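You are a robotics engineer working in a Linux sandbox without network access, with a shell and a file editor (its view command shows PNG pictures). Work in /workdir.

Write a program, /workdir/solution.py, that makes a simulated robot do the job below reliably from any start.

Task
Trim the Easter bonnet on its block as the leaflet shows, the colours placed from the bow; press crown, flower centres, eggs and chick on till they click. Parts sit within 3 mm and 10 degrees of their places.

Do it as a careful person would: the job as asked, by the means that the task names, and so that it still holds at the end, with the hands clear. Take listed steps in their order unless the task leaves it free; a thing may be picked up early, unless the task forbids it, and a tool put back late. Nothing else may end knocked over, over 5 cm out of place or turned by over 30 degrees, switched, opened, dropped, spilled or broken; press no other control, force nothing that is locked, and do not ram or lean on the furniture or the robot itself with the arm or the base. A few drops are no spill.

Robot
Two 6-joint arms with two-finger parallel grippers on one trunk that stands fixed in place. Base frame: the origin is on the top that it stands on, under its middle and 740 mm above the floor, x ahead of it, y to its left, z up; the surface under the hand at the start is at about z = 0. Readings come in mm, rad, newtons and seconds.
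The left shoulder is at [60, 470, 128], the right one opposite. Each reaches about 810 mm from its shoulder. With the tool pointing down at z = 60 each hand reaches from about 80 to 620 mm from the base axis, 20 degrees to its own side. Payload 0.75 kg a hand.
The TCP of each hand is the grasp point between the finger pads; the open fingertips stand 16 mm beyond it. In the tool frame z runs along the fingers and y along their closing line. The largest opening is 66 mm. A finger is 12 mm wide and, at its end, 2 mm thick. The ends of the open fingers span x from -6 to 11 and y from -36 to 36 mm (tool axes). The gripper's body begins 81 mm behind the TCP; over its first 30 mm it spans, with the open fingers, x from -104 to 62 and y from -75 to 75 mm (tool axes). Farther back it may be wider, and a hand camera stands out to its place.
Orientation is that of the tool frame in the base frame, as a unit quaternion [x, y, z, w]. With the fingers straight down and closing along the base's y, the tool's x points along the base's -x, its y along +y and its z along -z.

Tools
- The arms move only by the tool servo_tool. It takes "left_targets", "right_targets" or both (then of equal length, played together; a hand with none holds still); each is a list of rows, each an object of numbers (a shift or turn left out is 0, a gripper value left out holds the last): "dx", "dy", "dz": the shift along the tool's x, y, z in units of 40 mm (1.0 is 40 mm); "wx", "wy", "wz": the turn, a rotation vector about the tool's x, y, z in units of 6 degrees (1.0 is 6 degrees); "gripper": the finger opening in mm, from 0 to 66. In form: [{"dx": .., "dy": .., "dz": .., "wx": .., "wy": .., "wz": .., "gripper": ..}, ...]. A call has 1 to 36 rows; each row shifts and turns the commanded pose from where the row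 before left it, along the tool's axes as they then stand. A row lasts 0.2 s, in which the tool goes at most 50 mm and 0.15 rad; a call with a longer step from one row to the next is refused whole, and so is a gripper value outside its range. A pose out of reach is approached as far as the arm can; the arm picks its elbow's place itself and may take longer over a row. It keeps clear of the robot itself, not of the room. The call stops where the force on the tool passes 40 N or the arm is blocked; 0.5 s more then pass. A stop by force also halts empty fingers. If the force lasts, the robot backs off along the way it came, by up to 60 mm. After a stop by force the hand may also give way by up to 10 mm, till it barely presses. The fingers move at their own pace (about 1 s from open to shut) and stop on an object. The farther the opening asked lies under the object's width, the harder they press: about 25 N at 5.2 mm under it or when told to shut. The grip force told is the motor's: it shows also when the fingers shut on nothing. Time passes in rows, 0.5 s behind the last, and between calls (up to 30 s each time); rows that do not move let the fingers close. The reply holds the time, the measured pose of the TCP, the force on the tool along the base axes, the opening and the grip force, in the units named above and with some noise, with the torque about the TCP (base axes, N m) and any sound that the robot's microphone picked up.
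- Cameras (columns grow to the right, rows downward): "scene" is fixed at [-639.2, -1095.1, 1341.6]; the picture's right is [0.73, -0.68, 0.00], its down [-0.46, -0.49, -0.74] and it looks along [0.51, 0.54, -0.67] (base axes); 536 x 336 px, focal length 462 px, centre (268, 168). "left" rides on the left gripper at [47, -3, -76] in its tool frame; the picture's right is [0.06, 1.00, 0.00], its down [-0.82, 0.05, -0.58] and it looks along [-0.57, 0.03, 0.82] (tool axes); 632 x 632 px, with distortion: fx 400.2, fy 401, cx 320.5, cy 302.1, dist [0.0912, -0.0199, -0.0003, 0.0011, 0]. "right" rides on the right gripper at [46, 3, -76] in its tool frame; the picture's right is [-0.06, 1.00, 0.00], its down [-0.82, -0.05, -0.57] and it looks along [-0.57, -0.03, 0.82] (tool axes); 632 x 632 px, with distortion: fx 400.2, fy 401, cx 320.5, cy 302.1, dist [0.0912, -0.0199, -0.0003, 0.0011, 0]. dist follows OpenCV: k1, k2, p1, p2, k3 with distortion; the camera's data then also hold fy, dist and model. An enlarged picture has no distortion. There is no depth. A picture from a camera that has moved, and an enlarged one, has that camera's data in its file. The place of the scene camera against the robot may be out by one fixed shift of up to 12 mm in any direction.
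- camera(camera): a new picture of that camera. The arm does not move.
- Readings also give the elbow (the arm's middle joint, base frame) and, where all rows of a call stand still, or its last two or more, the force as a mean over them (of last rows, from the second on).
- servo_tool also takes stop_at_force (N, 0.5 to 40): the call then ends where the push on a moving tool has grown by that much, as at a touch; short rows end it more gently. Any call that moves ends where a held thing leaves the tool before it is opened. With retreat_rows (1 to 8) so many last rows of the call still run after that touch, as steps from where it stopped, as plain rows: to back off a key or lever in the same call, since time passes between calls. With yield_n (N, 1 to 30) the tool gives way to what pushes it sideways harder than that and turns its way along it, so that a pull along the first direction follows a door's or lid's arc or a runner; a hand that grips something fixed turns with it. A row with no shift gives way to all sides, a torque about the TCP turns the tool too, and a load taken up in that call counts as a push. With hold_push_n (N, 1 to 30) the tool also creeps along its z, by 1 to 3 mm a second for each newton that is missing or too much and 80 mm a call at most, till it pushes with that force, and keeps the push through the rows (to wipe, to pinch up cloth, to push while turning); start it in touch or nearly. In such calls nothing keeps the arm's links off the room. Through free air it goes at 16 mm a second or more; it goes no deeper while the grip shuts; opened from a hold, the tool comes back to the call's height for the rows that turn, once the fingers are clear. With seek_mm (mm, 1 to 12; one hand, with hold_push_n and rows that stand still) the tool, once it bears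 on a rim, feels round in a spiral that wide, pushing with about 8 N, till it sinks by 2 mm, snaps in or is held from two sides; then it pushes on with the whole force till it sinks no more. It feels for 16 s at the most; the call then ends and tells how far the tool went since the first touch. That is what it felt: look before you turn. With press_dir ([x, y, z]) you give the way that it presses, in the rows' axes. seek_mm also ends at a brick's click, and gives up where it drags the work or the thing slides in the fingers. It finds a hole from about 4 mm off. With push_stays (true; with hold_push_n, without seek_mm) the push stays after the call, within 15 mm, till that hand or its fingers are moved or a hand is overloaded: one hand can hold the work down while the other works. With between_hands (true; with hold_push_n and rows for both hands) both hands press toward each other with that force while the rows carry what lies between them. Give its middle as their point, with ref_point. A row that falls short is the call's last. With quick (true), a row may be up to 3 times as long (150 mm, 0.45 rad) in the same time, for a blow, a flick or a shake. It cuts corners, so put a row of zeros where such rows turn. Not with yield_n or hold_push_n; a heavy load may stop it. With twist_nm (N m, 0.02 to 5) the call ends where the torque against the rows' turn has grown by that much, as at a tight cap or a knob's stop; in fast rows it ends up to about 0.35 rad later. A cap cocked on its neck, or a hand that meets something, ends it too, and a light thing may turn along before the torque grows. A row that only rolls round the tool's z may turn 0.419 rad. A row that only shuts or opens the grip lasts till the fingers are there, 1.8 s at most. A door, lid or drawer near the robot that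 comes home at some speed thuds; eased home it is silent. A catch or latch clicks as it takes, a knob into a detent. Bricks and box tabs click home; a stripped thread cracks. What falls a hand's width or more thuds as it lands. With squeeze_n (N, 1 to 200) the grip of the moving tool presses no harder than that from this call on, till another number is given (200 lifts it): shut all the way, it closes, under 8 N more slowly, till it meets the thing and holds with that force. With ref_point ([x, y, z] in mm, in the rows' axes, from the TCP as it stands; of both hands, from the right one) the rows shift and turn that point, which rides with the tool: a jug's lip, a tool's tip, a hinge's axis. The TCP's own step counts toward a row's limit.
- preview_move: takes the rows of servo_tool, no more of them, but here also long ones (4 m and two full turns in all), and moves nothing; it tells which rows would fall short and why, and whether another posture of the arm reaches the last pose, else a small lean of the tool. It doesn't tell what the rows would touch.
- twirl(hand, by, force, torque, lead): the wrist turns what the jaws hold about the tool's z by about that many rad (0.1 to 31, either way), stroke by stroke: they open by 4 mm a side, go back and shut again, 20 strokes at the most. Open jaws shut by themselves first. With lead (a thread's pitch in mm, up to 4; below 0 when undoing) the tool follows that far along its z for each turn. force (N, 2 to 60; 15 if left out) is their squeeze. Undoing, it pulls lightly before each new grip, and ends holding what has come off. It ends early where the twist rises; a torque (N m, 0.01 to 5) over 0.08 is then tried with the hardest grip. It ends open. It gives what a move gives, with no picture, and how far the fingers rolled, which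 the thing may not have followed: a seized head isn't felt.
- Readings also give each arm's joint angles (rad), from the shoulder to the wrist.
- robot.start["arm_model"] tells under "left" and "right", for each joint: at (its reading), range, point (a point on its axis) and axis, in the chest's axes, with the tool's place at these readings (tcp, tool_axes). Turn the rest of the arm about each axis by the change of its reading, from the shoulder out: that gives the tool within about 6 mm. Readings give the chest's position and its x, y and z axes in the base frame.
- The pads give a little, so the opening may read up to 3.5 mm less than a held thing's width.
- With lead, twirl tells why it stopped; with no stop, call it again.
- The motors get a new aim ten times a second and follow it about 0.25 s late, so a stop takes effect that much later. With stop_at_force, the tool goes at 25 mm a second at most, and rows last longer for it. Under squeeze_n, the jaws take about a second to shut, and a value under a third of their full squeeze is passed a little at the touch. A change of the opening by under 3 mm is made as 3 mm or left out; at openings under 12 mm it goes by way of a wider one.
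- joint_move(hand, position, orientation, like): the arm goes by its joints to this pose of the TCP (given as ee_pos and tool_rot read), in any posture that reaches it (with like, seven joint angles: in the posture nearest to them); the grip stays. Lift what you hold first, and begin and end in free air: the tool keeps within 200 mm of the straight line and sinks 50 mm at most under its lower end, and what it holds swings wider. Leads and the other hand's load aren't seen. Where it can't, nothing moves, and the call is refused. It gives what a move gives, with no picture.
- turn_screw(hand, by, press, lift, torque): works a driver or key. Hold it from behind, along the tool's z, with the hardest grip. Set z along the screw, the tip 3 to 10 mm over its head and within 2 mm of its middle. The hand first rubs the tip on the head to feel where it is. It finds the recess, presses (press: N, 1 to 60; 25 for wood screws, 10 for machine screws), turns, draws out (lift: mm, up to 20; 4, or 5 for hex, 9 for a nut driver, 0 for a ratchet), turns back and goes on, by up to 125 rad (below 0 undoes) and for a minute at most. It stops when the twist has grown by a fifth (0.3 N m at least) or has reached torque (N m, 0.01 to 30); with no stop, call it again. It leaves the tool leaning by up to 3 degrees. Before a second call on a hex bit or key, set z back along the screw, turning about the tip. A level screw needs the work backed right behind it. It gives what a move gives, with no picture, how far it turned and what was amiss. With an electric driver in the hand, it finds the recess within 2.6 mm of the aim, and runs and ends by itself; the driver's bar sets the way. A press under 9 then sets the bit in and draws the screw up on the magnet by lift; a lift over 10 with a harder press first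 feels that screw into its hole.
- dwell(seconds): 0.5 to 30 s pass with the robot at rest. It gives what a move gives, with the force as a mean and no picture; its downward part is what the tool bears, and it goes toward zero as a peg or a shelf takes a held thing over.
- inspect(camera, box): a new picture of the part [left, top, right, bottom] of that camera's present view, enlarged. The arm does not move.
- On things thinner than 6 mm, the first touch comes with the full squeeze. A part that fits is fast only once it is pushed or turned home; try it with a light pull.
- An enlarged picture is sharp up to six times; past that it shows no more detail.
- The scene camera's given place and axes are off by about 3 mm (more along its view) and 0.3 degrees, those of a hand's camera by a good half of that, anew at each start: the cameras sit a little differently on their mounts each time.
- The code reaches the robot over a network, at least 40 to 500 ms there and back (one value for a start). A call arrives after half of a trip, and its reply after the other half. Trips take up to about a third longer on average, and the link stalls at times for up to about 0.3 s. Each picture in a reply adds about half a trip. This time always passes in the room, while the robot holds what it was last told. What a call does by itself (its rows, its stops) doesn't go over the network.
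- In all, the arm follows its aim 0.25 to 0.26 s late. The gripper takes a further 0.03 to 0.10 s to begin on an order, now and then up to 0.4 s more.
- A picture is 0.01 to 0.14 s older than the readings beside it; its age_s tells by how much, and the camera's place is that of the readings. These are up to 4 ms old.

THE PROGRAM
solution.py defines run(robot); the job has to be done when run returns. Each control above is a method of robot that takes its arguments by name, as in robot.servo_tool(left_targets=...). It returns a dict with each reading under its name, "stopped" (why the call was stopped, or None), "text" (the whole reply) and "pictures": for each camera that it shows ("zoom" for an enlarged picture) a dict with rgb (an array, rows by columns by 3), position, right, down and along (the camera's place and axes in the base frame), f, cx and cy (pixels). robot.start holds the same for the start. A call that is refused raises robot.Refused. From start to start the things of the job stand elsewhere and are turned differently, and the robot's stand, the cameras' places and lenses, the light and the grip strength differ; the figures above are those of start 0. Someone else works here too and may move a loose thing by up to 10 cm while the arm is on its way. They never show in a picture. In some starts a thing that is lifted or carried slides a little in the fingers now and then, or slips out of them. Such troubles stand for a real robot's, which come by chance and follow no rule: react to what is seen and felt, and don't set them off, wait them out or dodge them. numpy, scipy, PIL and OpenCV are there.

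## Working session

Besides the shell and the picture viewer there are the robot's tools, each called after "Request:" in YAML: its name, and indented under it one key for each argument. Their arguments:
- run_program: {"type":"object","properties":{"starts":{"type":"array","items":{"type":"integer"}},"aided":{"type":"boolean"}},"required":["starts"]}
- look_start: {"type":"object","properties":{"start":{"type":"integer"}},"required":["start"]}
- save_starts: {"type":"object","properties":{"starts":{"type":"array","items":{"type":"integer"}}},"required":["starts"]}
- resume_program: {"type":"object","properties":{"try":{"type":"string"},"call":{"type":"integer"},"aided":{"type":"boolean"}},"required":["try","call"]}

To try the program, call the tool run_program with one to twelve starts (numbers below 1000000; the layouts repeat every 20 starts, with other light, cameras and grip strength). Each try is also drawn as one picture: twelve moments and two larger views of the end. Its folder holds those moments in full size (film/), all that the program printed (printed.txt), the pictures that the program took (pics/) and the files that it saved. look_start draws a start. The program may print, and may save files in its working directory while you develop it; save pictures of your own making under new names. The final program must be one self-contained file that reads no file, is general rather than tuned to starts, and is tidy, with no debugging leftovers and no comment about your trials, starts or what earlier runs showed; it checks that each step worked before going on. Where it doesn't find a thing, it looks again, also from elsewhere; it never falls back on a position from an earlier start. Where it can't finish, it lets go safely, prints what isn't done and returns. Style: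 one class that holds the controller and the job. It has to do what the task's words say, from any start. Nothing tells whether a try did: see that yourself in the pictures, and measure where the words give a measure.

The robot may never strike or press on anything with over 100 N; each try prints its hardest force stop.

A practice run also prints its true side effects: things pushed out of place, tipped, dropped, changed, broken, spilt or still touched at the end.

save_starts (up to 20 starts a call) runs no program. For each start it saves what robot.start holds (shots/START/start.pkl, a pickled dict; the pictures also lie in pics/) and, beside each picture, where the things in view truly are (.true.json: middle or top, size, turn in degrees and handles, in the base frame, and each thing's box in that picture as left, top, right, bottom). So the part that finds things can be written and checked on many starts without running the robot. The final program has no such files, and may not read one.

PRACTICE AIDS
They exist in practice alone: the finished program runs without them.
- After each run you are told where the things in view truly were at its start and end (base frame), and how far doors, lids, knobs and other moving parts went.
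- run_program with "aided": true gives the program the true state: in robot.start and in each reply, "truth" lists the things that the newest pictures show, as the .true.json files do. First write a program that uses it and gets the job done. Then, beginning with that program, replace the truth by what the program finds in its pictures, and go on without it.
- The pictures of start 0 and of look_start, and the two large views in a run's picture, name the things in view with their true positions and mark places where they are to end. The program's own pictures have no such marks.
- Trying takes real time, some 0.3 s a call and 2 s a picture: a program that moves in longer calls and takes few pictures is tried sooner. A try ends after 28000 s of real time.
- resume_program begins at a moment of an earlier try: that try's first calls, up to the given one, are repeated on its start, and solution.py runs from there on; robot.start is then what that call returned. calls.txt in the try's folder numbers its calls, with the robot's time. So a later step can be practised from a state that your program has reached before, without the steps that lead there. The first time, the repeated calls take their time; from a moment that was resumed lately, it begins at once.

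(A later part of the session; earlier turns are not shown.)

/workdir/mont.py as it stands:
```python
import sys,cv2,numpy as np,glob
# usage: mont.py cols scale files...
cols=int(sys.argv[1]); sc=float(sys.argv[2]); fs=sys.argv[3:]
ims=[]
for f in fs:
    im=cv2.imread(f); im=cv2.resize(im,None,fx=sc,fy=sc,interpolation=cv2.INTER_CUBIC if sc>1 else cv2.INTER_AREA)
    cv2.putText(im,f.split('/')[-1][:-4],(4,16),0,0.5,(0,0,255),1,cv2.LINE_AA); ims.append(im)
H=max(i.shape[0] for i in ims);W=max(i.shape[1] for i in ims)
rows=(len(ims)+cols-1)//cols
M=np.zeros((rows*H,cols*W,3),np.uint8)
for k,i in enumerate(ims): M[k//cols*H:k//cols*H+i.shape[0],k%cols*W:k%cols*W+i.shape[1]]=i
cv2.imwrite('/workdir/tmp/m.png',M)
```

Request:
run_program:
  starts: [200,201,202,203,204,205,206,207,208,209,210,211]

```text
start 200: the program ran to its end; ended at 3750 s after 1677 calls; force stops 0; side effects: none; picture: runs/074_start200/film.png
truly, at the start (base frame, mm): wooden hat block middle [253.0, -27.0, 34.0], turned -89.0 degrees; bonnet brim middle [215.0, 233.0, 13.0], turned -125.0 degrees; lilac hatband middle [407.0, 189.0, 7.0], turned 14.0 degrees; yarn nest middle [430.0, 322.0, 7.0], turned -105.0 degrees; felt leaf ring middle [224.0, -180.0, 6.0], turned 130.0 degrees; large pink flower middle [371.0, -324.0, 9.0], turned 22.0 degrees; small purple flower middle [451.0, -403.0, 9.0], turned 106.0 degrees; felt leaf ring middle [225.0, -437.0, 6.0], turned -174.0 degrees; large lilac flower middle [290.0, -322.0, 9.0], turned -64.0 degrees; small white flower middle [-4.0, -188.0, 9.0], turned 127.0 degrees; felt leaf ring middle [204.0, -331.0, 6.0], turned -59.0 degrees; large purple flower middle [373.0, -243.0, 9.0], turned 76.0 degrees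; small pink flower middle [1.0, -298.0, 9.0], turned 127.0 degrees; bonnet crown middle [428.0, 85.0, 26.0], turned -80.0 degrees; felt chick middle [378.0, 415.0, 12.0], turned -18.0 degrees; flower centre middle [122.0, -133.0, 8.0], turned 3.0 degrees
truly, at the end (base frame, mm): wooden hat block middle [254.0, -26.0, 34.0], turned -89.0 degrees; bonnet brim middle [254.0, -26.0, 53.0], turned -118.0 degrees; lilac hatband middle [254.0, -26.0, 50.0], turned 17.0 degrees; yarn nest middle [254.0, -25.0, 86.0], turned -110.0 degrees; felt leaf ring middle [213.0, -78.0, 49.0], turned 62.0 degrees; large pink flower middle [213.0, -78.0, 55.0], turned 32.0 degrees; small purple flower middle [212.0, -78.0, 58.0], turned 123.0 degrees; felt leaf ring middle [229.0, 36.0, 49.0], turned 1.0 degrees; large lilac flower middle [319.0, -35.0, 55.0], turned -27.0 degrees; small white flower middle [319.0, -35.0, 58.0], turned 122.0 degrees; felt leaf ring middle [319.0, -35.0, 49.0], turned 3.0 degrees; large purple flower middle [229.0, 35.0, 55.0], turned 91.0 degrees; small pink flower middle [229.0, 36.0, 58.0], turned 2.0 degrees; bonnet crown middle [254.0, -26.0, 69.0], turned -75.0 degrees; felt chick middle [254.0, -26.0, 103.0], turned -122.0 degrees; flower centre middle [319.0, -35.0, 65.0], turned 153.0 degrees

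start 201: the program ran to its end; ended at 2771 s after 1276 calls; force stops 0; side effects: none; picture: runs/074_start201/film.png
truly, at the start (base frame, mm): wooden hat block middle [333.0, 22.0, 34.0], turned -109.0 degrees; bonnet brim middle [273.0, 273.0, 13.0], turned 158.0 degrees; lilac hatband middle [484.0, 201.0, 7.0], turned 101.0 degrees; yarn nest middle [496.0, 314.0, 7.0], turned 171.0 degrees; felt leaf ring middle [232.0, -133.0, 6.0], turned -94.0 degrees; large pink flower middle [404.0, -320.0, 9.0], turned -6.0 degrees; small purple flower middle [444.0, -392.0, 9.0], turned 35.0 degrees; felt leaf ring middle [215.0, -341.0, 6.0], turned -99.0 degrees; large lilac flower middle [292.0, -342.0, 9.0], turned 165.0 degrees; small white flower middle [154.0, -62.0, 9.0], turned -121.0 degrees; felt leaf ring middle [141.0, -223.0, 6.0], turned 149.0 degrees; large purple flower middle [307.0, -158.0, 9.0], turned -5.0 degrees; small pink flower middle [283.0, -244.0, 9.0], turned -179.0 degrees; bonnet crown middle [480.0, 63.0, 26.0], turned -98.0 degrees; flower centre middle [419.0, 244.0, 8.0], turned -168.0 degrees; blue felt egg middle [357.0, -219.0, 12.0], turned 133.0 degrees
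truly, at the end (base frame, mm): bonnet brim middle [333.0, 23.0, 53.0], turned 165.0 degrees; lilac hatband middle [333.0, 23.0, 50.0], turned 104.0 degrees; yarn nest middle [333.0, 22.0, 86.0], turned 175.0 degrees; felt leaf ring middle [273.0, 50.0, 49.0], turned -75.0 degrees; large pink flower middle [273.0, 50.0, 55.0], turned 15.0 degrees; small purple flower middle [273.0, 51.0, 58.0], turned -15.0 degrees; felt leaf ring middle [387.0, 60.0, 49.0], turned 104.0 degrees; large lilac flower middle [339.0, -43.0, 55.0], turned -165.0 degrees; small white flower middle [339.0, -43.0, 58.0], turned -135.0 degrees; felt leaf ring middle [338.0, -44.0, 49.0], turned 165.0 degrees; large purple flower middle [387.0, 60.0, 55.0], turned -106.0 degrees; small pink flower middle [387.0, 60.0, 58.0], turned 104.0 degrees; bonnet crown middle [333.0, 23.0, 69.0], turned -126.0 degrees; felt chick middle [333.0, 23.0, 103.0], turned 167.0 degrees; flower centre middle [273.0, 51.0, 65.0], turned -169.0 degrees; blue felt egg middle [327.0, 89.0, 60.0], turned -50.0 degrees

start 202: the program ran to its end; ended at 2925 s after 1442 calls; force stops 0; side effects: none; picture: runs/074_start202/film.png
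truly, at the start (base frame, mm): wooden hat block middle [339.0, 68.0, 34.0], turned -103.0 degrees; bonnet brim middle [220.0, 348.0, 13.0], turned -92.0 degrees; lilac hatband middle [449.0, 230.0, 7.0], turned -31.0 degrees; yarn nest middle [391.0, 452.0, 7.0], turned -59.0 degrees; felt leaf ring middle [194.0, -85.0, 6.0], turned -80.0 degrees; large pink flower middle [424.0, -306.0, 9.0], turned 20.0 degrees; small purple flower middle [193.0, -156.0, 9.0], turned 179.0 degrees; felt leaf ring middle [101.0, -153.0, 6.0], turned 127.0 degrees; large lilac flower middle [335.0, -262.0, 9.0], turned -73.0 degrees; small white flower middle [155.0, -344.0, 9.0], turned -75.0 degrees; felt leaf ring middle [248.0, -300.0, 6.0], turned -57.0 degrees; large purple flower middle [173.0, 29.0, 9.0], turned -15.0 degrees; small pink flower middle [346.0, -130.0, 9.0], turned -29.0 degrees; bonnet crown middle [492.0, 399.0, 26.0], turned 147.0 degrees; felt chick middle [431.0, 306.0, 12.0], turned -84.0 degrees; flower centre middle [296.0, -178.0, 8.0], turned 33.0 degrees
truly, at the end (base frame, mm): bonnet brim middle [339.0, 69.0, 53.0], turned -78.0 degrees; lilac hatband middle [339.0, 69.0, 50.0], turned -22.0 degrees; yarn nest middle [339.0, 70.0, 86.0], turned -67.0 degrees; felt leaf ring middle [342.0, 4.0, 49.0], turned -80.0 degrees; large pink flower middle [342.0, 3.0, 55.0], turned 10.0 degrees; small purple flower middle [342.0, 4.0, 58.0], turned 161.0 degrees; felt leaf ring middle [394.0, 104.0, 49.0], turned -138.0 degrees; large lilac flower middle [395.0, 105.0, 55.0], turned -51.0 degrees; small white flower middle [395.0, 105.0, 58.0], turned -140.0 degrees; felt leaf ring middle [280.0, 100.0, 49.0], turned 166.0 degrees; large purple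 flower middle [280.0, 101.0, 55.0], turned 132.0 degrees; small pink flower middle [281.0, 100.0, 58.0], turned 99.0 degrees; bonnet crown middle [339.0, 69.0, 69.0], turned 155.0 degrees; felt chick middle [339.0, 69.0, 103.0], turned -74.0 degrees; blue felt egg middle [283.0, 34.0, 60.0], turned -80.0 degrees; flower centre middle [341.0, 3.0, 65.0], turned 92.0 degrees

start 203: the program ran to its end; ended at 2490 s after 1210 calls; force stops 0; side effects: none; picture: runs/074_start203/film.png
truly, at the start (base frame, mm): wooden hat block middle [326.0, 140.0, 34.0], turned -95.0 degrees; bonnet brim middle [302.0, 361.0, 13.0], turned -106.0 degrees; lilac hatband middle [476.0, 275.0, 7.0], turned -80.0 degrees; yarn nest middle [483.0, 442.0, 7.0], turned 112.0 degrees; felt leaf ring middle [251.0, -21.0, 6.0], turned -84.0 degrees; large pink flower middle [377.0, -107.0, 9.0], turned -100.0 degrees; small purple flower middle [88.0, -86.0, 9.0], turned -65.0 degrees; felt leaf ring middle [105.0, 16.0, 6.0], turned -175.0 degrees; large lilac flower middle [352.0, -190.0, 9.0], turned 0.0 degrees; small white flower middle [417.0, -10.0, 9.0], turned 131.0 degrees; felt leaf ring middle [244.0, -231.0, 6.0], turned -159.0 degrees; large purple flower middle [335.0, -27.0, 9.0], turned -42.0 degrees; small pink flower middle [155.0, -67.0, 9.0], turned -74.0 degrees; bonnet crown middle [462.0, 188.0, 26.0], turned -80.0 degrees; felt chick middle [421.0, 554.0, 12.0], turned 96.0 degrees; flower centre middle [487.0, 349.0, 8.0], turned 132.0 degrees
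truly, at the end (base frame, mm): wooden hat block middle [327.0, 139.0, 34.0], turned -95.0 degrees; bonnet brim middle [327.0, 138.0, 53.0], turned -107.0 degrees; lilac hatband middle [327.0, 138.0, 50.0], turned -143.0 degrees; yarn nest middle [327.0, 137.0, 86.0], turned 108.0 degrees; felt leaf ring middle [297.0, 79.0, 49.0], turned -107.0 degrees; large pink flower middle [297.0, 80.0, 55.0], turned -134.0 degrees; small purple flower middle [297.0, 79.0, 58.0], turned -43.0 degrees; felt leaf ring middle [393.0, 141.0, 49.0], turned -167.0 degrees; large lilac flower middle [393.0, 141.0, 55.0], turned 43.0 degrees; small white flower middle [393.0, 141.0, 58.0], turned -167.0 degrees; felt leaf ring middle [291.0, 193.0, 49.0], turned 133.0 degrees; large purple flower middle [291.0, 193.0, 55.0], turned -19.0 degrees; small pink flower middle [291.0, 193.0, 58.0], turned -111.0 degrees; bonnet crown middle [327.0, 138.0, 69.0], turned -85.0 degrees; felt chick middle [327.0, 138.0, 103.0], turned -107.0 degrees; flower centre middle [291.0, 194.0, 65.0], turned 73.0 degrees

start 204: the program ran to its end; ended at 3083 s after 1411 calls; force stops 0; side effects: none; picture: runs/074_start204/film.png
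truly, at the start (base frame, mm): wooden hat block middle [332.0, 36.0, 34.0], turned -90.0 degrees; bonnet brim middle [200.0, 257.0, 13.0], turned -99.0 degrees; lilac hatband middle [484.0, 205.0, 7.0], turned 79.0 degrees; yarn nest middle [377.0, 357.0, 7.0], turned 118.0 degrees; felt leaf ring middle [331.0, -113.0, 6.0], turned -102.0 degrees; large pink flower middle [63.0, -131.0, 9.0], turned -43.0 degrees; small purple flower middle [285.0, -260.0, 9.0], turned -68.0 degrees; felt leaf ring middle [212.0, -219.0, 6.0], turned -93.0 degrees; large lilac flower middle [190.0, -38.0, 9.0], turned -82.0 degrees; small white flower middle [398.0, -329.0, 9.0], turned 76.0 degrees; felt leaf ring middle [124.0, -332.0, 6.0], turned 143.0 degrees; large purple flower middle [354.0, -215.0, 9.0], turned 102.0 degrees; small pink flower middle [410.0, -137.0, 9.0], turned -87.0 degrees; bonnet crown middle [469.0, 93.0, 26.0], turned -100.0 degrees; felt chick middle [375.0, 176.0, 12.0], turned -3.0 degrees; flower centre middle [524.0, -98.0, 8.0], turned 6.0 degrees
truly, at the end (base frame, mm): bonnet brim middle [332.0, 36.0, 53.0], turned -98.0 degrees; lilac hatband middle [333.0, 36.0, 50.0], turned 54.0 degrees; yarn nest middle [331.0, 36.0, 86.0], turned 112.0 degrees; felt leaf ring middle [397.0, 50.0, 49.0], turned -97.0 degrees; large pink flower middle [312.0, -26.0, 55.0], turned -7.0 degrees; small purple flower middle [312.0, -27.0, 58.0], turned -104.0 degrees; felt leaf ring middle [312.0, -27.0, 49.0], turned -98.0 degrees; large lilac flower middle [397.0, 50.0, 55.0], turned -68.0 degrees; small white flower middle [397.0, 51.0, 58.0], turned -157.0 degrees; felt leaf ring middle [288.0, 85.0, 49.0], turned 23.0 degrees; large purple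 flower middle [288.0, 85.0, 55.0], turned 52.0 degrees; small pink flower middle [288.0, 85.0, 58.0], turned 142.0 degrees; bonnet crown middle [332.0, 36.0, 69.0], turned -91.0 degrees; felt chick middle [332.0, 36.0, 103.0], turned -93.0 degrees; flower centre middle [288.0, 85.0, 65.0], turned -158.0 degrees; blue felt egg middle [267.0, 22.0, 60.0], turned -8.0 degrees

start 205: the program ran to its end; ended at 2705 s after 1169 calls; force stops 0; side effects: none; picture: runs/074_start205/film.png
truly, at the start (base frame, mm): wooden hat block middle [326.0, 137.0, 34.0], turned -91.0 degrees; bonnet brim middle [318.0, 331.0, 13.0], turned -89.0 degrees; lilac hatband middle [499.0, 308.0, 7.0], turned -87.0 degrees; yarn nest middle [477.0, 383.0, 7.0], turned -7.0 degrees; felt leaf ring middle [247.0, -21.0, 6.0], turned -92.0 degrees; large pink flower middle [190.0, -278.0, 9.0], turned 78.0 degrees; small purple flower middle [327.0, -263.0, 9.0], turned 88.0 degrees; felt leaf ring middle [115.0, -38.0, 6.0], turned -55.0 degrees; large lilac flower middle [111.0, 87.0, 9.0], turned -179.0 degrees; small white flower middle [340.0, -163.0, 9.0], turned 163.0 degrees; felt leaf ring middle [253.0, -178.0, 6.0], turned -56.0 degrees; large purple flower middle [356.0, 3.0, 9.0], turned 4.0 degrees; small pink flower middle [357.0, -65.0, 9.0], turned 16.0 degrees; bonnet crown middle [474.0, 211.0, 26.0], turned -78.0 degrees; felt chick middle [339.0, 482.0, 12.0], turned 99.0 degrees; flower centre middle [419.0, -187.0, 8.0], turned -96.0 degrees
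truly, at the end (base frame, mm): bonnet brim middle [327.0, 136.0, 53.0], turned -88.0 degrees; lilac hatband middle [327.0, 135.0, 50.0], turned -105.0 degrees; yarn nest middle [327.0, 135.0, 86.0], turned -16.0 degrees; felt leaf ring middle [318.0, 70.0, 49.0], turned -87.0 degrees; large pink flower middle [318.0, 70.0, 55.0], turned -178.0 degrees; small purple flower middle [318.0, 70.0, 58.0], turned -147.0 degrees; felt leaf ring middle [388.0, 160.0, 49.0], turned -28.0 degrees; large lilac flower middle [388.0, 160.0, 55.0], turned -177.0 degrees; small white flower middle [388.0, 160.0, 58.0], turned 153.0 degrees; felt leaf ring middle [274.0, 176.0, 49.0], turned -147.0 degrees; large purple flower middle [275.0, 176.0, 55.0], turned 63.0 degrees; small pink flower middle [275.0, 176.0, 58.0], turned -29.0 degrees; bonnet crown middle [327.0, 136.0, 69.0], turned -78.0 degrees; felt chick middle [327.0, 136.0, 103.0], turned -87.0 degrees; flower centre middle [318.0, 70.0, 65.0], turned -55.0 degrees; blue felt egg middle [265.0, 111.0, 60.0], turned 147.0 degrees

start 206: the program ran to its end; ended at 2572 s after 1012 calls; force stops 0; side effects: none; picture: runs/074_start206/film.png
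truly, at the start (base frame, mm): wooden hat block middle [349.0, 139.0, 34.0], turned -91.0 degrees; bonnet brim middle [287.0, 353.0, 13.0], turned -82.0 degrees; lilac hatband middle [465.0, 303.0, 7.0], turned -100.0 degrees; yarn nest middle [463.0, 429.0, 7.0], turned -148.0 degrees; felt leaf ring middle [107.0, -204.0, 6.0], turned 101.0 degrees; large pink flower middle [275.0, -89.0, 9.0], turned -86.0 degrees; small purple flower middle [352.0, -124.0, 9.0], turned -12.0 degrees; felt leaf ring middle [184.0, -49.0, 6.0], turned 91.0 degrees; large lilac flower middle [197.0, -145.0, 9.0], turned -41.0 degrees; small white flower middle [425.0, 17.0, 9.0], turned -60.0 degrees; felt leaf ring middle [214.0, 72.0, 6.0], turned -89.0 degrees; large purple flower middle [340.0, -8.0, 9.0], turned -47.0 degrees; small pink flower middle [423.0, -81.0, 9.0], turned 56.0 degrees; bonnet crown middle [487.0, 210.0, 26.0], turned -91.0 degrees; felt chick middle [358.0, 551.0, 12.0], turned -15.0 degrees; flower centre middle [482.0, -3.0, 18.0], turned 111.0 degrees
truly, at the end (base frame, mm): wooden hat block middle [349.0, 139.0, 34.0], turned -91.0 degrees; bonnet brim middle [413.0, 107.0, 57.0], turned -137.0 degrees; lilac hatband middle [412.0, 108.0, 54.0], turned -117.0 degrees; yarn nest middle [463.0, 429.0, 7.0], turned -148.0 degrees; felt leaf ring middle [412.0, 172.0, 67.0], turned -17.0 degrees; large pink flower middle [360.0, 71.0, 69.0], turned -160.0 degrees; small purple flower middle [361.0, 70.0, 72.0], turned -137.0 degrees; felt leaf ring middle [467.0, 80.0, 29.0], turned 43.0 degrees; large lilac flower middle [468.0, 78.0, 34.0], turned -165.0 degrees; small white flower middle [469.0, 78.0, 37.0], turned -80.0 degrees; felt leaf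 ring middle [358.0, 72.0, 64.0], turned -137.0 degrees; large purple flower middle [413.0, 171.0, 72.0], turned -48.0 degrees; small pink flower middle [414.0, 171.0, 75.0], turned 43.0 degrees; bonnet crown middle [418.0, 104.0, 72.0], turned -152.0 degrees; felt chick middle [358.0, 551.0, 12.0], turned -15.0 degrees; flower centre middle [482.0, -3.0, 18.0], turned 111.0 degrees
Not done: the gold centre isn't in its place.
Not done: the gold centre isn't in its place.
Not done: the gold centre isn't in its place.
Not done: the blue egg isn't in its place.
Not done: the orange egg isn't in its place.
Not done: the lime egg isn't in its place.
Not done: the brown nest isn't in its place.
Not done: the gold chick isn't in its place.
Not done: the pink flower isn't in its place.
Not done: the lilac flower isn't in its place.
Not done: the purple flower isn't in its place.

start 207: the program ran to its end; ended at 2197 s after 1080 calls; force stops 0; side effects: none; picture: runs/074_start207/film.png
truly, at the start (base frame, mm): wooden hat block middle [314.0, 230.0, 34.0], turned -83.0 degrees; bonnet brim middle [323.0, 438.0, 13.0], turned -90.0 degrees; lilac hatband middle [470.0, 384.0, 7.0], turned -81.0 degrees; yarn nest middle [480.0, 549.0, 7.0], turned 39.0 degrees; felt leaf ring middle [114.0, 221.0, 6.0], turned 14.0 degrees; large pink flower middle [264.0, 3.0, 9.0], turned 0.0 degrees; small purple flower middle [483.0, -136.0, 9.0], turned 30.0 degrees; felt leaf ring middle [391.0, -82.0, 6.0], turned 10.0 degrees; large lilac flower middle [260.0, -109.0, 9.0], turned -164.0 degrees; small white flower middle [173.0, 325.0, 9.0], turned -93.0 degrees; felt leaf ring middle [169.0, -37.0, 6.0], turned -67.0 degrees; large purple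 flower middle [341.0, 54.0, 9.0], turned -53.0 degrees; small pink flower middle [137.0, 62.0, 9.0], turned -26.0 degrees; bonnet crown middle [473.0, 292.0, 26.0], turned -62.0 degrees; felt chick middle [245.0, 610.0, 12.0], turned 42.0 degrees; flower centre middle [481.0, 394.0, 11.0], turned -160.0 degrees
truly, at the end (base frame, mm): bonnet brim middle [316.0, 230.0, 53.0], turned -88.0 degrees; lilac hatband middle [316.0, 230.0, 50.0], turned -111.0 degrees; yarn nest middle [316.0, 229.0, 86.0], turned 43.0 degrees; felt leaf ring middle [307.0, 164.0, 49.0], turned 33.0 degrees; large pink flower middle [307.0, 164.0, 55.0], turned 2.0 degrees; small purple flower middle [307.0, 164.0, 58.0], turned 32.0 degrees; felt leaf ring middle [264.0, 270.0, 49.0], turned 32.0 degrees; large lilac flower middle [377.0, 254.0, 55.0], turned -60.0 degrees; small white flower middle [377.0, 254.0, 58.0], turned 31.0 degrees; felt leaf ring middle [377.0, 254.0, 49.0], turned -28.0 degrees; large purple flower middle [264.0, 270.0, 55.0], turned -58.0 degrees; small pink flower middle [264.0, 270.0, 58.0], turned -29.0 degrees; bonnet crown middle [316.0, 230.0, 69.0], turned -62.0 degrees; felt chick middle [316.0, 230.0, 103.0], turned -90.0 degrees; flower centre middle [264.0, 270.0, 65.0], turned -149.0 degrees; blue felt egg middle [254.0, 205.0, 60.0], turned -28.0 degrees

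start 208: the program ran to its end; ended at 3241 s after 1300 calls; force stops 0; side effects: none; picture: runs/074_start208/film.png
truly, at the start (base frame, mm): wooden hat block middle [312.0, 245.0, 34.0], turned -91.0 degrees; bonnet brim middle [330.0, 454.0, 13.0], turned -93.0 degrees; lilac hatband middle [491.0, 397.0, 7.0], turned -178.0 degrees; yarn nest middle [250.0, 622.0, 7.0], turned 163.0 degrees; felt leaf ring middle [242.0, 95.0, 6.0], turned -102.0 degrees; large pink flower middle [378.0, -7.0, 9.0], turned -124.0 degrees; small purple flower middle [397.0, -88.0, 9.0], turned 156.0 degrees; felt leaf ring middle [250.0, -21.0, 6.0], turned -93.0 degrees; large lilac flower middle [304.0, -163.0, 9.0], turned -173.0 degrees; small white flower middle [119.0, 51.0, 9.0], turned -133.0 degrees; felt leaf ring middle [109.0, -83.0, 6.0], turned 54.0 degrees; large purple flower middle [329.0, 109.0, 9.0], turned 92.0 degrees; small pink flower middle [576.0, -123.0, 9.0], turned 71.0 degrees; bonnet crown middle [486.0, 554.0, 26.0], turned 75.0 degrees; felt chick middle [501.0, 630.0, 12.0], turned -90.0 degrees; flower centre middle [522.0, 154.0, 8.0], turned -47.0 degrees
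truly, at the end (base frame, mm): bonnet brim middle [312.0, 244.0, 53.0], turned -86.0 degrees; lilac hatband middle [312.0, 243.0, 50.0], turned -115.0 degrees; yarn nest middle [312.0, 244.0, 86.0], turned 166.0 degrees; felt leaf ring middle [304.0, 178.0, 49.0], turned -89.0 degrees; large pink flower middle [304.0, 178.0, 55.0], turned -117.0 degrees; small purple flower middle [304.0, 178.0, 58.0], turned 98.0 degrees; felt leaf ring middle [373.0, 270.0, 49.0], turned -86.0 degrees; large lilac flower middle [373.0, 270.0, 55.0], turned -177.0 degrees; small white flower middle [372.0, 270.0, 58.0], turned -146.0 degrees; felt leaf ring middle [259.0, 283.0, 49.0], turned -28.0 degrees; large purple flower middle [259.0, 283.0, 55.0], turned 123.0 degrees; small pink flower middle [259.0, 283.0, 58.0], turned 93.0 degrees; bonnet crown middle [312.0, 244.0, 69.0], turned 76.0 degrees; felt chick middle [312.0, 244.0, 103.0], turned -91.0 degrees; flower centre middle [259.0, 283.0, 65.0], turned -28.0 degrees; blue felt egg middle [251.0, 218.0, 60.0], turned -127.0 degrees

start 209: the program ran to its end; ended at 2330 s after 1122 calls; force stops 0; side effects: none; picture: runs/074_start209/film.png
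truly, at the start (base frame, mm): wooden hat block middle [319.0, 23.0, 34.0], turned -96.0 degrees; bonnet brim middle [151.0, 236.0, 13.0], turned 172.0 degrees; lilac hatband middle [321.0, 207.0, 7.0], turned 48.0 degrees; yarn nest middle [426.0, 386.0, 7.0], turned 77.0 degrees; felt leaf ring middle [144.0, 66.0, 6.0], turned -104.0 degrees; large pink flower middle [44.0, -112.0, 9.0], turned -96.0 degrees; small purple flower middle [206.0, -276.0, 9.0], turned 21.0 degrees; felt leaf ring middle [102.0, -30.0, 6.0], turned 88.0 degrees; large lilac flower middle [390.0, -233.0, 9.0], turned -32.0 degrees; small white flower middle [278.0, -256.0, 9.0], turned -132.0 degrees; felt leaf ring middle [234.0, -361.0, 6.0], turned 33.0 degrees; large purple flower middle [358.0, -125.0, 9.0], turned 80.0 degrees; small pink flower middle [336.0, -362.0, 9.0], turned -37.0 degrees; bonnet crown middle [487.0, 83.0, 26.0], turned -83.0 degrees; felt chick middle [376.0, 470.0, 12.0], turned 122.0 degrees; flower centre middle [499.0, 292.0, 8.0], turned -49.0 degrees
truly, at the end (base frame, mm): bonnet brim middle [319.0, 23.0, 53.0], turned 164.0 degrees; lilac hatband middle [319.0, 22.0, 50.0], turned 44.0 degrees; yarn nest middle [319.0, 22.0, 86.0], turned 83.0 degrees; felt leaf ring middle [260.0, 51.0, 49.0], turned -136.0 degrees; large pink flower middle [260.0, 51.0, 55.0], turned -105.0 degrees; small purple flower middle [260.0, 51.0, 58.0], turned 105.0 degrees; felt leaf ring middle [374.0, 60.0, 49.0], turned 165.0 degrees; large lilac flower middle [324.0, -44.0, 55.0], turned -45.0 degrees; small white flower middle [325.0, -43.0, 58.0], turned -135.0 degrees; felt leaf ring middle [324.0, -43.0, 49.0], turned -76.0 degrees; large purple flower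 middle [373.0, 60.0, 55.0], turned 14.0 degrees; small pink flower middle [373.0, 60.0, 58.0], turned 105.0 degrees; bonnet crown middle [319.0, 23.0, 69.0], turned -85.0 degrees; felt chick middle [319.0, 23.0, 103.0], turned 162.0 degrees; flower centre middle [260.0, 51.0, 65.0], turned 32.0 degrees; blue felt egg middle [315.0, 89.0, 60.0], turned 163.0 degrees

start 210: the program ran to its end; ended at 3817 s after 1658 calls; force stops 0; side effects: none; picture: runs/074_start210/film.png
truly, at the start (base frame, mm): wooden hat block middle [302.0, 232.0, 34.0], turned -85.0 degrees; bonnet brim middle [242.0, 445.0, 13.0], turned -88.0 degrees; lilac hatband middle [439.0, 558.0, 7.0], turned 172.0 degrees; yarn nest middle [347.0, 622.0, 7.0], turned -145.0 degrees; felt leaf ring middle [251.0, 82.0, 6.0], turned -80.0 degrees; large pink flower middle [568.0, -129.0, 9.0], turned 168.0 degrees; small purple flower middle [249.0, -193.0, 9.0], turned -143.0 degrees; felt leaf ring middle [412.0, 16.0, 6.0], turned 43.0 degrees; large lilac flower middle [142.0, 51.0, 9.0], turned -5.0 degrees; small white flower middle [425.0, 194.0, 9.0], turned -23.0 degrees; felt leaf ring middle [319.0, -79.0, 6.0], turned -92.0 degrees; large purple flower middle [412.0, -80.0, 9.0], turned -77.0 degrees; small pink flower middle [400.0, -168.0, 9.0], turned 36.0 degrees; bonnet crown middle [488.0, 287.0, 26.0], turned 119.0 degrees; flower centre middle [499.0, 198.0, 23.0], turned -91.0 degrees; blue felt egg middle [221.0, -14.0, 12.0], turned -124.0 degrees
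truly, at the end (base frame, mm): bonnet brim middle [301.0, 216.0, 53.0], turned -81.0 degrees; lilac hatband middle [301.0, 217.0, 50.0], turned 146.0 degrees; yarn nest middle [300.0, 217.0, 86.0], turned -146.0 degrees; felt leaf ring middle [299.0, 151.0, 49.0], turned -83.0 degrees; large pink flower middle [299.0, 151.0, 55.0], turned 129.0 degrees; small purple flower middle [299.0, 150.0, 58.0], turned 98.0 degrees; felt leaf ring middle [358.0, 249.0, 49.0], turned -22.0 degrees; large lilac flower middle [358.0, 249.0, 55.0], turned 7.0 degrees; small white flower middle [358.0, 248.0, 58.0], turned 38.0 degrees; felt leaf ring middle [244.0, 251.0, 49.0], turned 36.0 degrees; large purple flower middle [244.0, 251.0, 55.0], turned -54.0 degrees; small pink flower middle [244.0, 251.0, 58.0], turned 37.0 degrees; bonnet crown middle [301.0, 216.0, 69.0], turned 94.0 degrees; felt chick middle [301.0, 216.0, 103.0], turned -78.0 degrees; flower centre middle [299.0, 150.0, 65.0], turned -36.0 degrees; blue felt egg middle [243.0, 185.0, 60.0], turned 165.0 degrees

start 211: the program ran to its end; ended at 3094 s after 1393 calls; force stops 0; side effects: none; picture: runs/074_start211/film.png
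truly, at the start (base frame, mm): wooden hat block middle [326.0, 161.0, 34.0], turned -78.0 degrees; bonnet brim middle [278.0, 387.0, 13.0], turned 106.0 degrees; lilac hatband middle [468.0, 339.0, 7.0], turned -83.0 degrees; yarn nest middle [454.0, 430.0, 7.0], turned -106.0 degrees; felt leaf ring middle [251.0, -5.0, 6.0], turned -95.0 degrees; large pink flower middle [325.0, -214.0, 9.0], turned 152.0 degrees; small purple flower middle [543.0, -270.0, 9.0], turned -13.0 degrees; felt leaf ring middle [256.0, -106.0, 6.0], turned -102.0 degrees; large lilac flower middle [460.0, -253.0, 9.0], turned 108.0 degrees; small white flower middle [169.0, 143.0, 9.0], turned -172.0 degrees; felt leaf ring middle [123.0, -227.0, 6.0], turned 52.0 degrees; large purple flower middle [340.0, -20.0, 9.0], turned -58.0 degrees; small pink flower middle [95.0, 103.0, 9.0], turned 111.0 degrees; bonnet crown middle [471.0, 208.0, 26.0], turned -108.0 degrees; felt chick middle [474.0, 499.0, 12.0], turned -84.0 degrees; flower centre middle [491.0, 137.0, 8.0], turned 29.0 degrees
truly, at the end (base frame, mm): bonnet brim middle [326.0, 161.0, 53.0], turned 108.0 degrees; lilac hatband middle [326.0, 162.0, 50.0], turned -82.0 degrees; yarn nest middle [326.0, 162.0, 86.0], turned -102.0 degrees; felt leaf ring middle [317.0, 227.0, 49.0], turned -72.0 degrees; large pink flower middle [317.0, 227.0, 55.0], turned 139.0 degrees; small purple flower middle [317.0, 227.0, 58.0], turned -11.0 degrees; felt leaf ring middle [275.0, 121.0, 49.0], turned -12.0 degrees; large lilac flower middle [274.0, 121.0, 55.0], turned -162.0 degrees; small white flower middle [275.0, 121.0, 58.0], turned 168.0 degrees; felt leaf ring middle [387.0, 137.0, 49.0], turned 48.0 degrees; large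 purple flower middle [387.0, 137.0, 55.0], turned -102.0 degrees; small pink flower middle [387.0, 137.0, 58.0], turned 108.0 degrees; bonnet crown middle [326.0, 161.0, 69.0], turned -107.0 degrees; felt chick middle [326.0, 161.0, 103.0], turned 107.0 degrees; flower centre middle [388.0, 137.0, 65.0], turned 78.0 degrees; blue felt egg middle [378.0, 202.0, 60.0], turned 19.0 degrees
```

View /workdir/runs/074_start206/film.png

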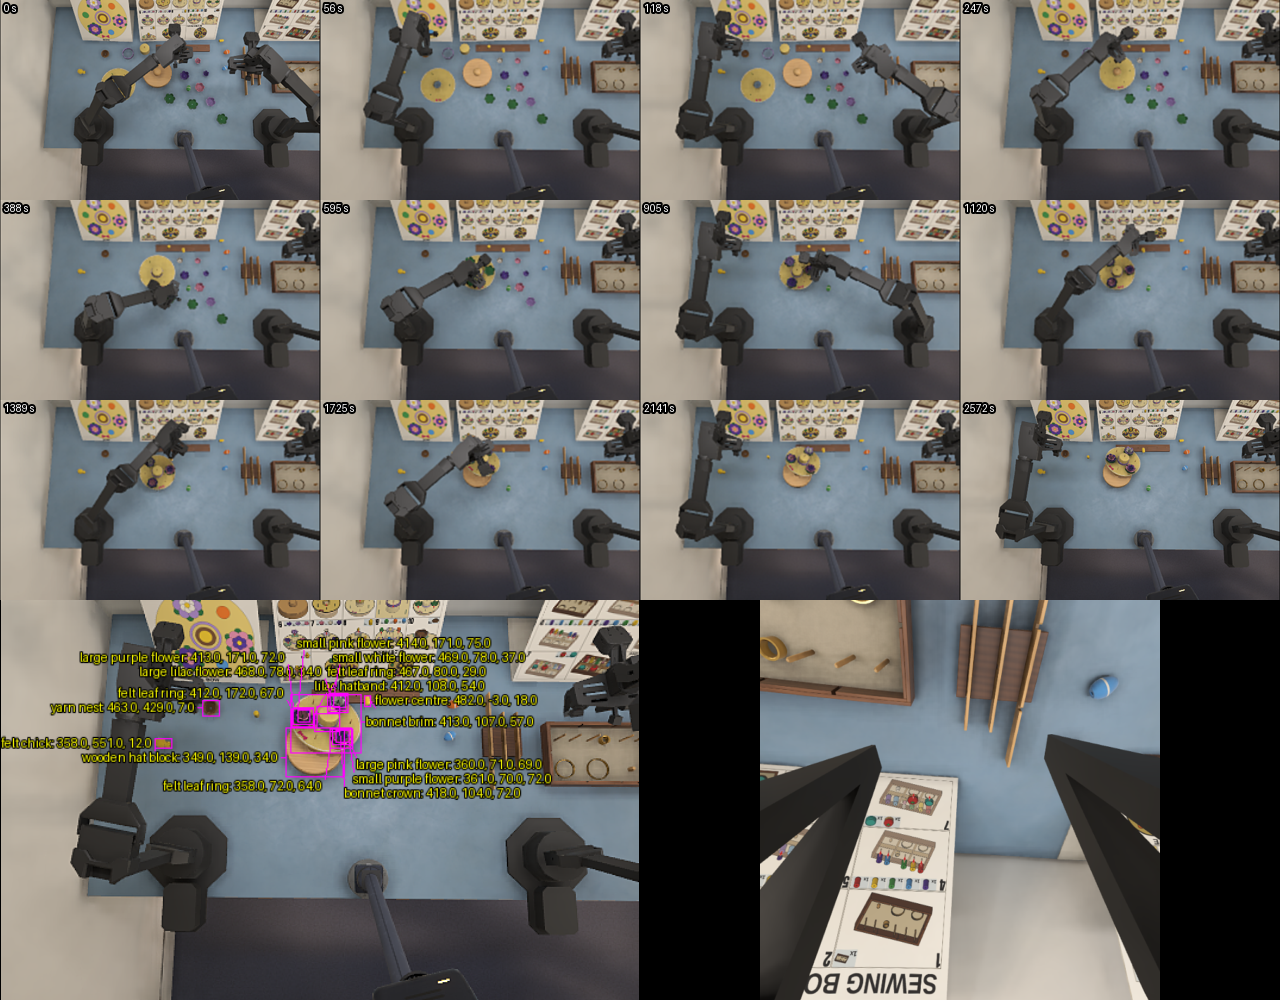

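```bash
cd /workdir; head -5 runs/074_start206/calls.txt | cut -c1-300; wc -l runs/074_start206/calls.txt; ls runs/074_start206/pics/*.png | wc -l; ls runs/074_start206/film; for s in 200 201 202 203 204 205 206 207 208 209 210 211; do echo $s $(grep -c -i "snap" runs/074_start$s/calls.txt); done
```

```text
1 1.6 s joint_move
2 3.4 s joint_move
3 5.2 s servo_tool
4 5.4 s camera
5 8.4 s servo_tool
1012 runs/074_start206/calls.txt
274
00_0s.png
01_56s.png
02_118s.png
03_247s.png
04_388s.png
05_595s.png
06_905s.png
07_1120s.png
08_1389s.png
09_1725s.png
10_2141s.png
11_2572s.png
200 0
201 0
202 0
203 0
204 0
205 0
206 0
207 0
208 0
209 0
210 0
211 0
```

```bash
cd /workdir && cat > tmp/pt.py <<'E'
# list the pictures of an unaided run with their time
import sys,glob,re
run=sys.argv[1];a,b=map(float,sys.argv[2:4])
cam=[l.split() for l in open(f'runs/{run}/calls.txt') if 'camera' in l]
P=sorted([f for f in glob.glob(f'runs/{run}/pics/*.png') if not f.split('/')[-1].startswith('000')],key=lambda f:int(f.split('/')[-1].split('_')[0]))
if len(P)!=len(cam): print('mismatch',len(P),len(cam),file=sys.stderr)
for c,f in zip(cam,P):
    if a<=float(c[1])<=b: print(f); print(c[0],c[1],f.split('/')[-1],file=sys.stderr,end='; ')
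E
python mont.py 6 0.42 $(python tmp/pt.py 074_start206 1120 1460)
```

```text
523 1129.8 575_left.png; 526 1142.5 578_left.png; 529 1154.0 581_left.png; 532 1177.5 584_left.png; 538 1189.4 591_left.png; 542 1194.5 595_left.png; 545 1198.6 598_left.png; 547 1204.7 600_left.png; 550 1209.3 603_left.png; 559 1223.7 612_left.png; 565 1251.8 619_left.png; 568 1256.6 622_left.png; 577 1271.0 631_left.png; 581 1281.4 635_left.png; 584 1286.0 638_left.png; 593 1300.3 647_left.png; 599 1327.2 654_left.png; 602 1332.2 657_left.png; 612 1350.2 667_left.png; 617 1364.0 672_left.png; 620 1368.5 675_left.png; 626 1378.4 681_left.png; 630 1393.5 686_left.png; 633 1398.4 689_left.png; 639 1408.4 695_left.png; 643 1422.3 699_left.png; 646 1427.3 702_left.png; 653 1438.4 709_left.png; 
```

View /workdir/tmp/m.png

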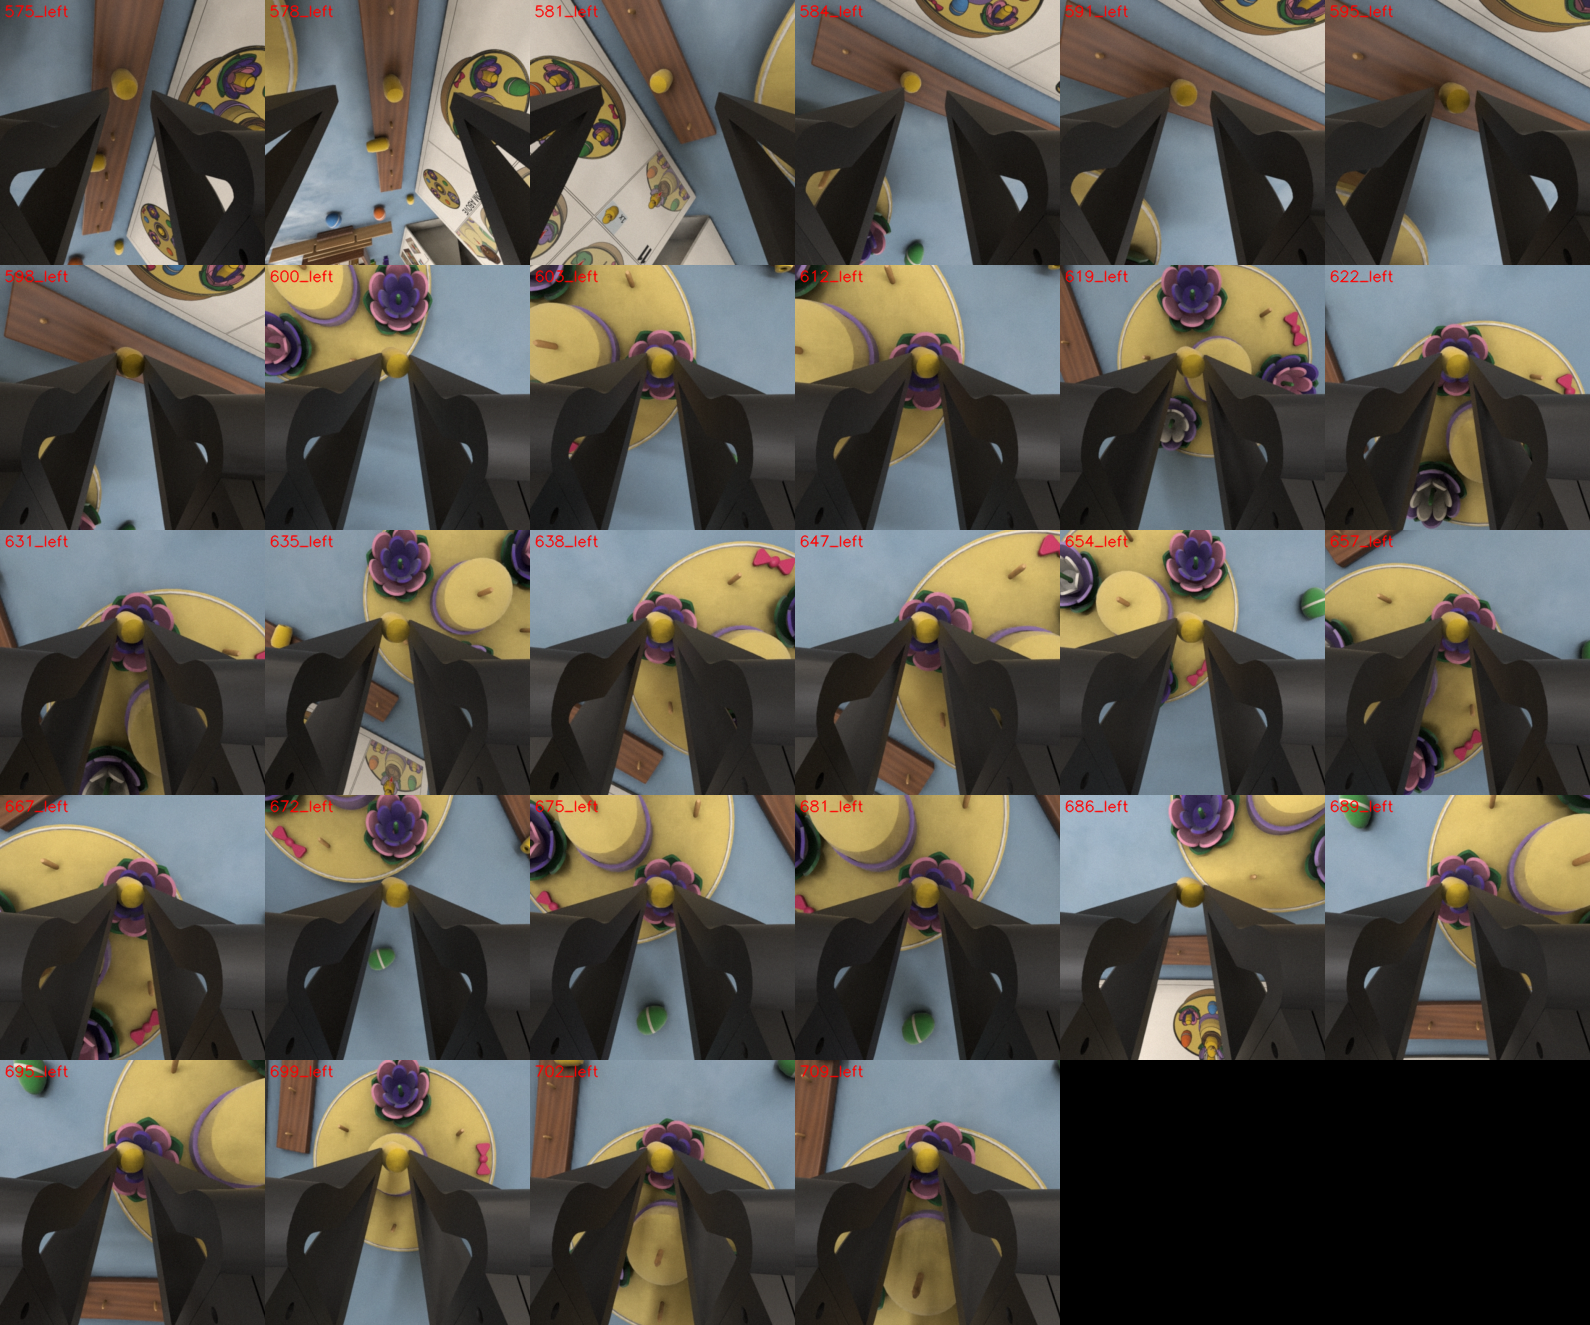

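```bash
cd /workdir && cat > tmp/zm.py <<'E'
import sys,cv2,numpy as np,glob
run=sys.argv[1];x0,y0,x1,y1,sc,cols=map(int,sys.argv[2].split(','));ims=[]
for n in sys.argv[3:]:
    f=glob.glob(f'runs/{run}/pics/{int(n):03d}_*.png')[0]
    im=cv2.resize(cv2.imread(f)[y0:y1,x0:x1],None,fx=sc,fy=sc,interpolation=cv2.INTER_CUBIC);cv2.putText(im,n,(2,14),0,.5,(0,0,255));ims.append(im)
while len(ims)%cols: ims.append(ims[0]*0)
cv2.imwrite('tmp/m.png',np.vstack([np.hstack(ims[k:k+cols]) for k in range(0,len(ims),cols)]))
E
python tmp/zm.py 074_start206 240,150,390,300,2,5 575 578 581 584 591 595 598 600 603 612 619 635 654 672 686; python tmp/pt.py 074_start206 1020 1130 >/dev/null;  grep -n '"centre"' src/20_shapes.py src/45_grips.py src/35_detect.py
```

```text
src/20_shapes.py:78:    "centre": shape({None: [lathe([(6, 0), (7.3, 3.6), (7.8, 9.1), (8.1, 14.9), (7.9, 20.4), (6.6, 24)])]},
src/45_grips.py:5:         "large": (13, 4, 51), "small": (16, 3.8, 33), "egg": (13.6, 6, 25.4), "centre": (20, 4, 16), "chick": (15, 5.5, 28)}
src/45_grips.py:9:LYING = {"egg": 100 * DEG, "centre": 86 * DEG, "chick": 97 * DEG}    # how far they tilt when they lie on the table
src/35_detect.py:5:         ("small", "purple"): 1, ("small", "white"): 1, ("small", "pink"): 1, ("centre", "gold"): 3,
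src/35_detect.py:7:ROLLING = ("egg", "centre", "chick")
src/35_detect.py:100:    rings = [(1.2, 24 * top), (4.3, 24 * top)] if kind == "centre" else [(8, 2 * top), (18.5, 3 + 8 * top)]
src/35_detect.py:102:    if kind == "centre":486 1022.7 536_left.png; 493 1034.6 543_left.png; 502 1047.6 552_left.png; 504 1062.2 555_left.png; 507 1073.7 558_left.png; 509 1083.5 560_left.png; 512 1095.5 563_left.png; 515 1107.1 566_left.png; 517 1117.9 568_left.png; 523 1129.8 575_left.png; 
```

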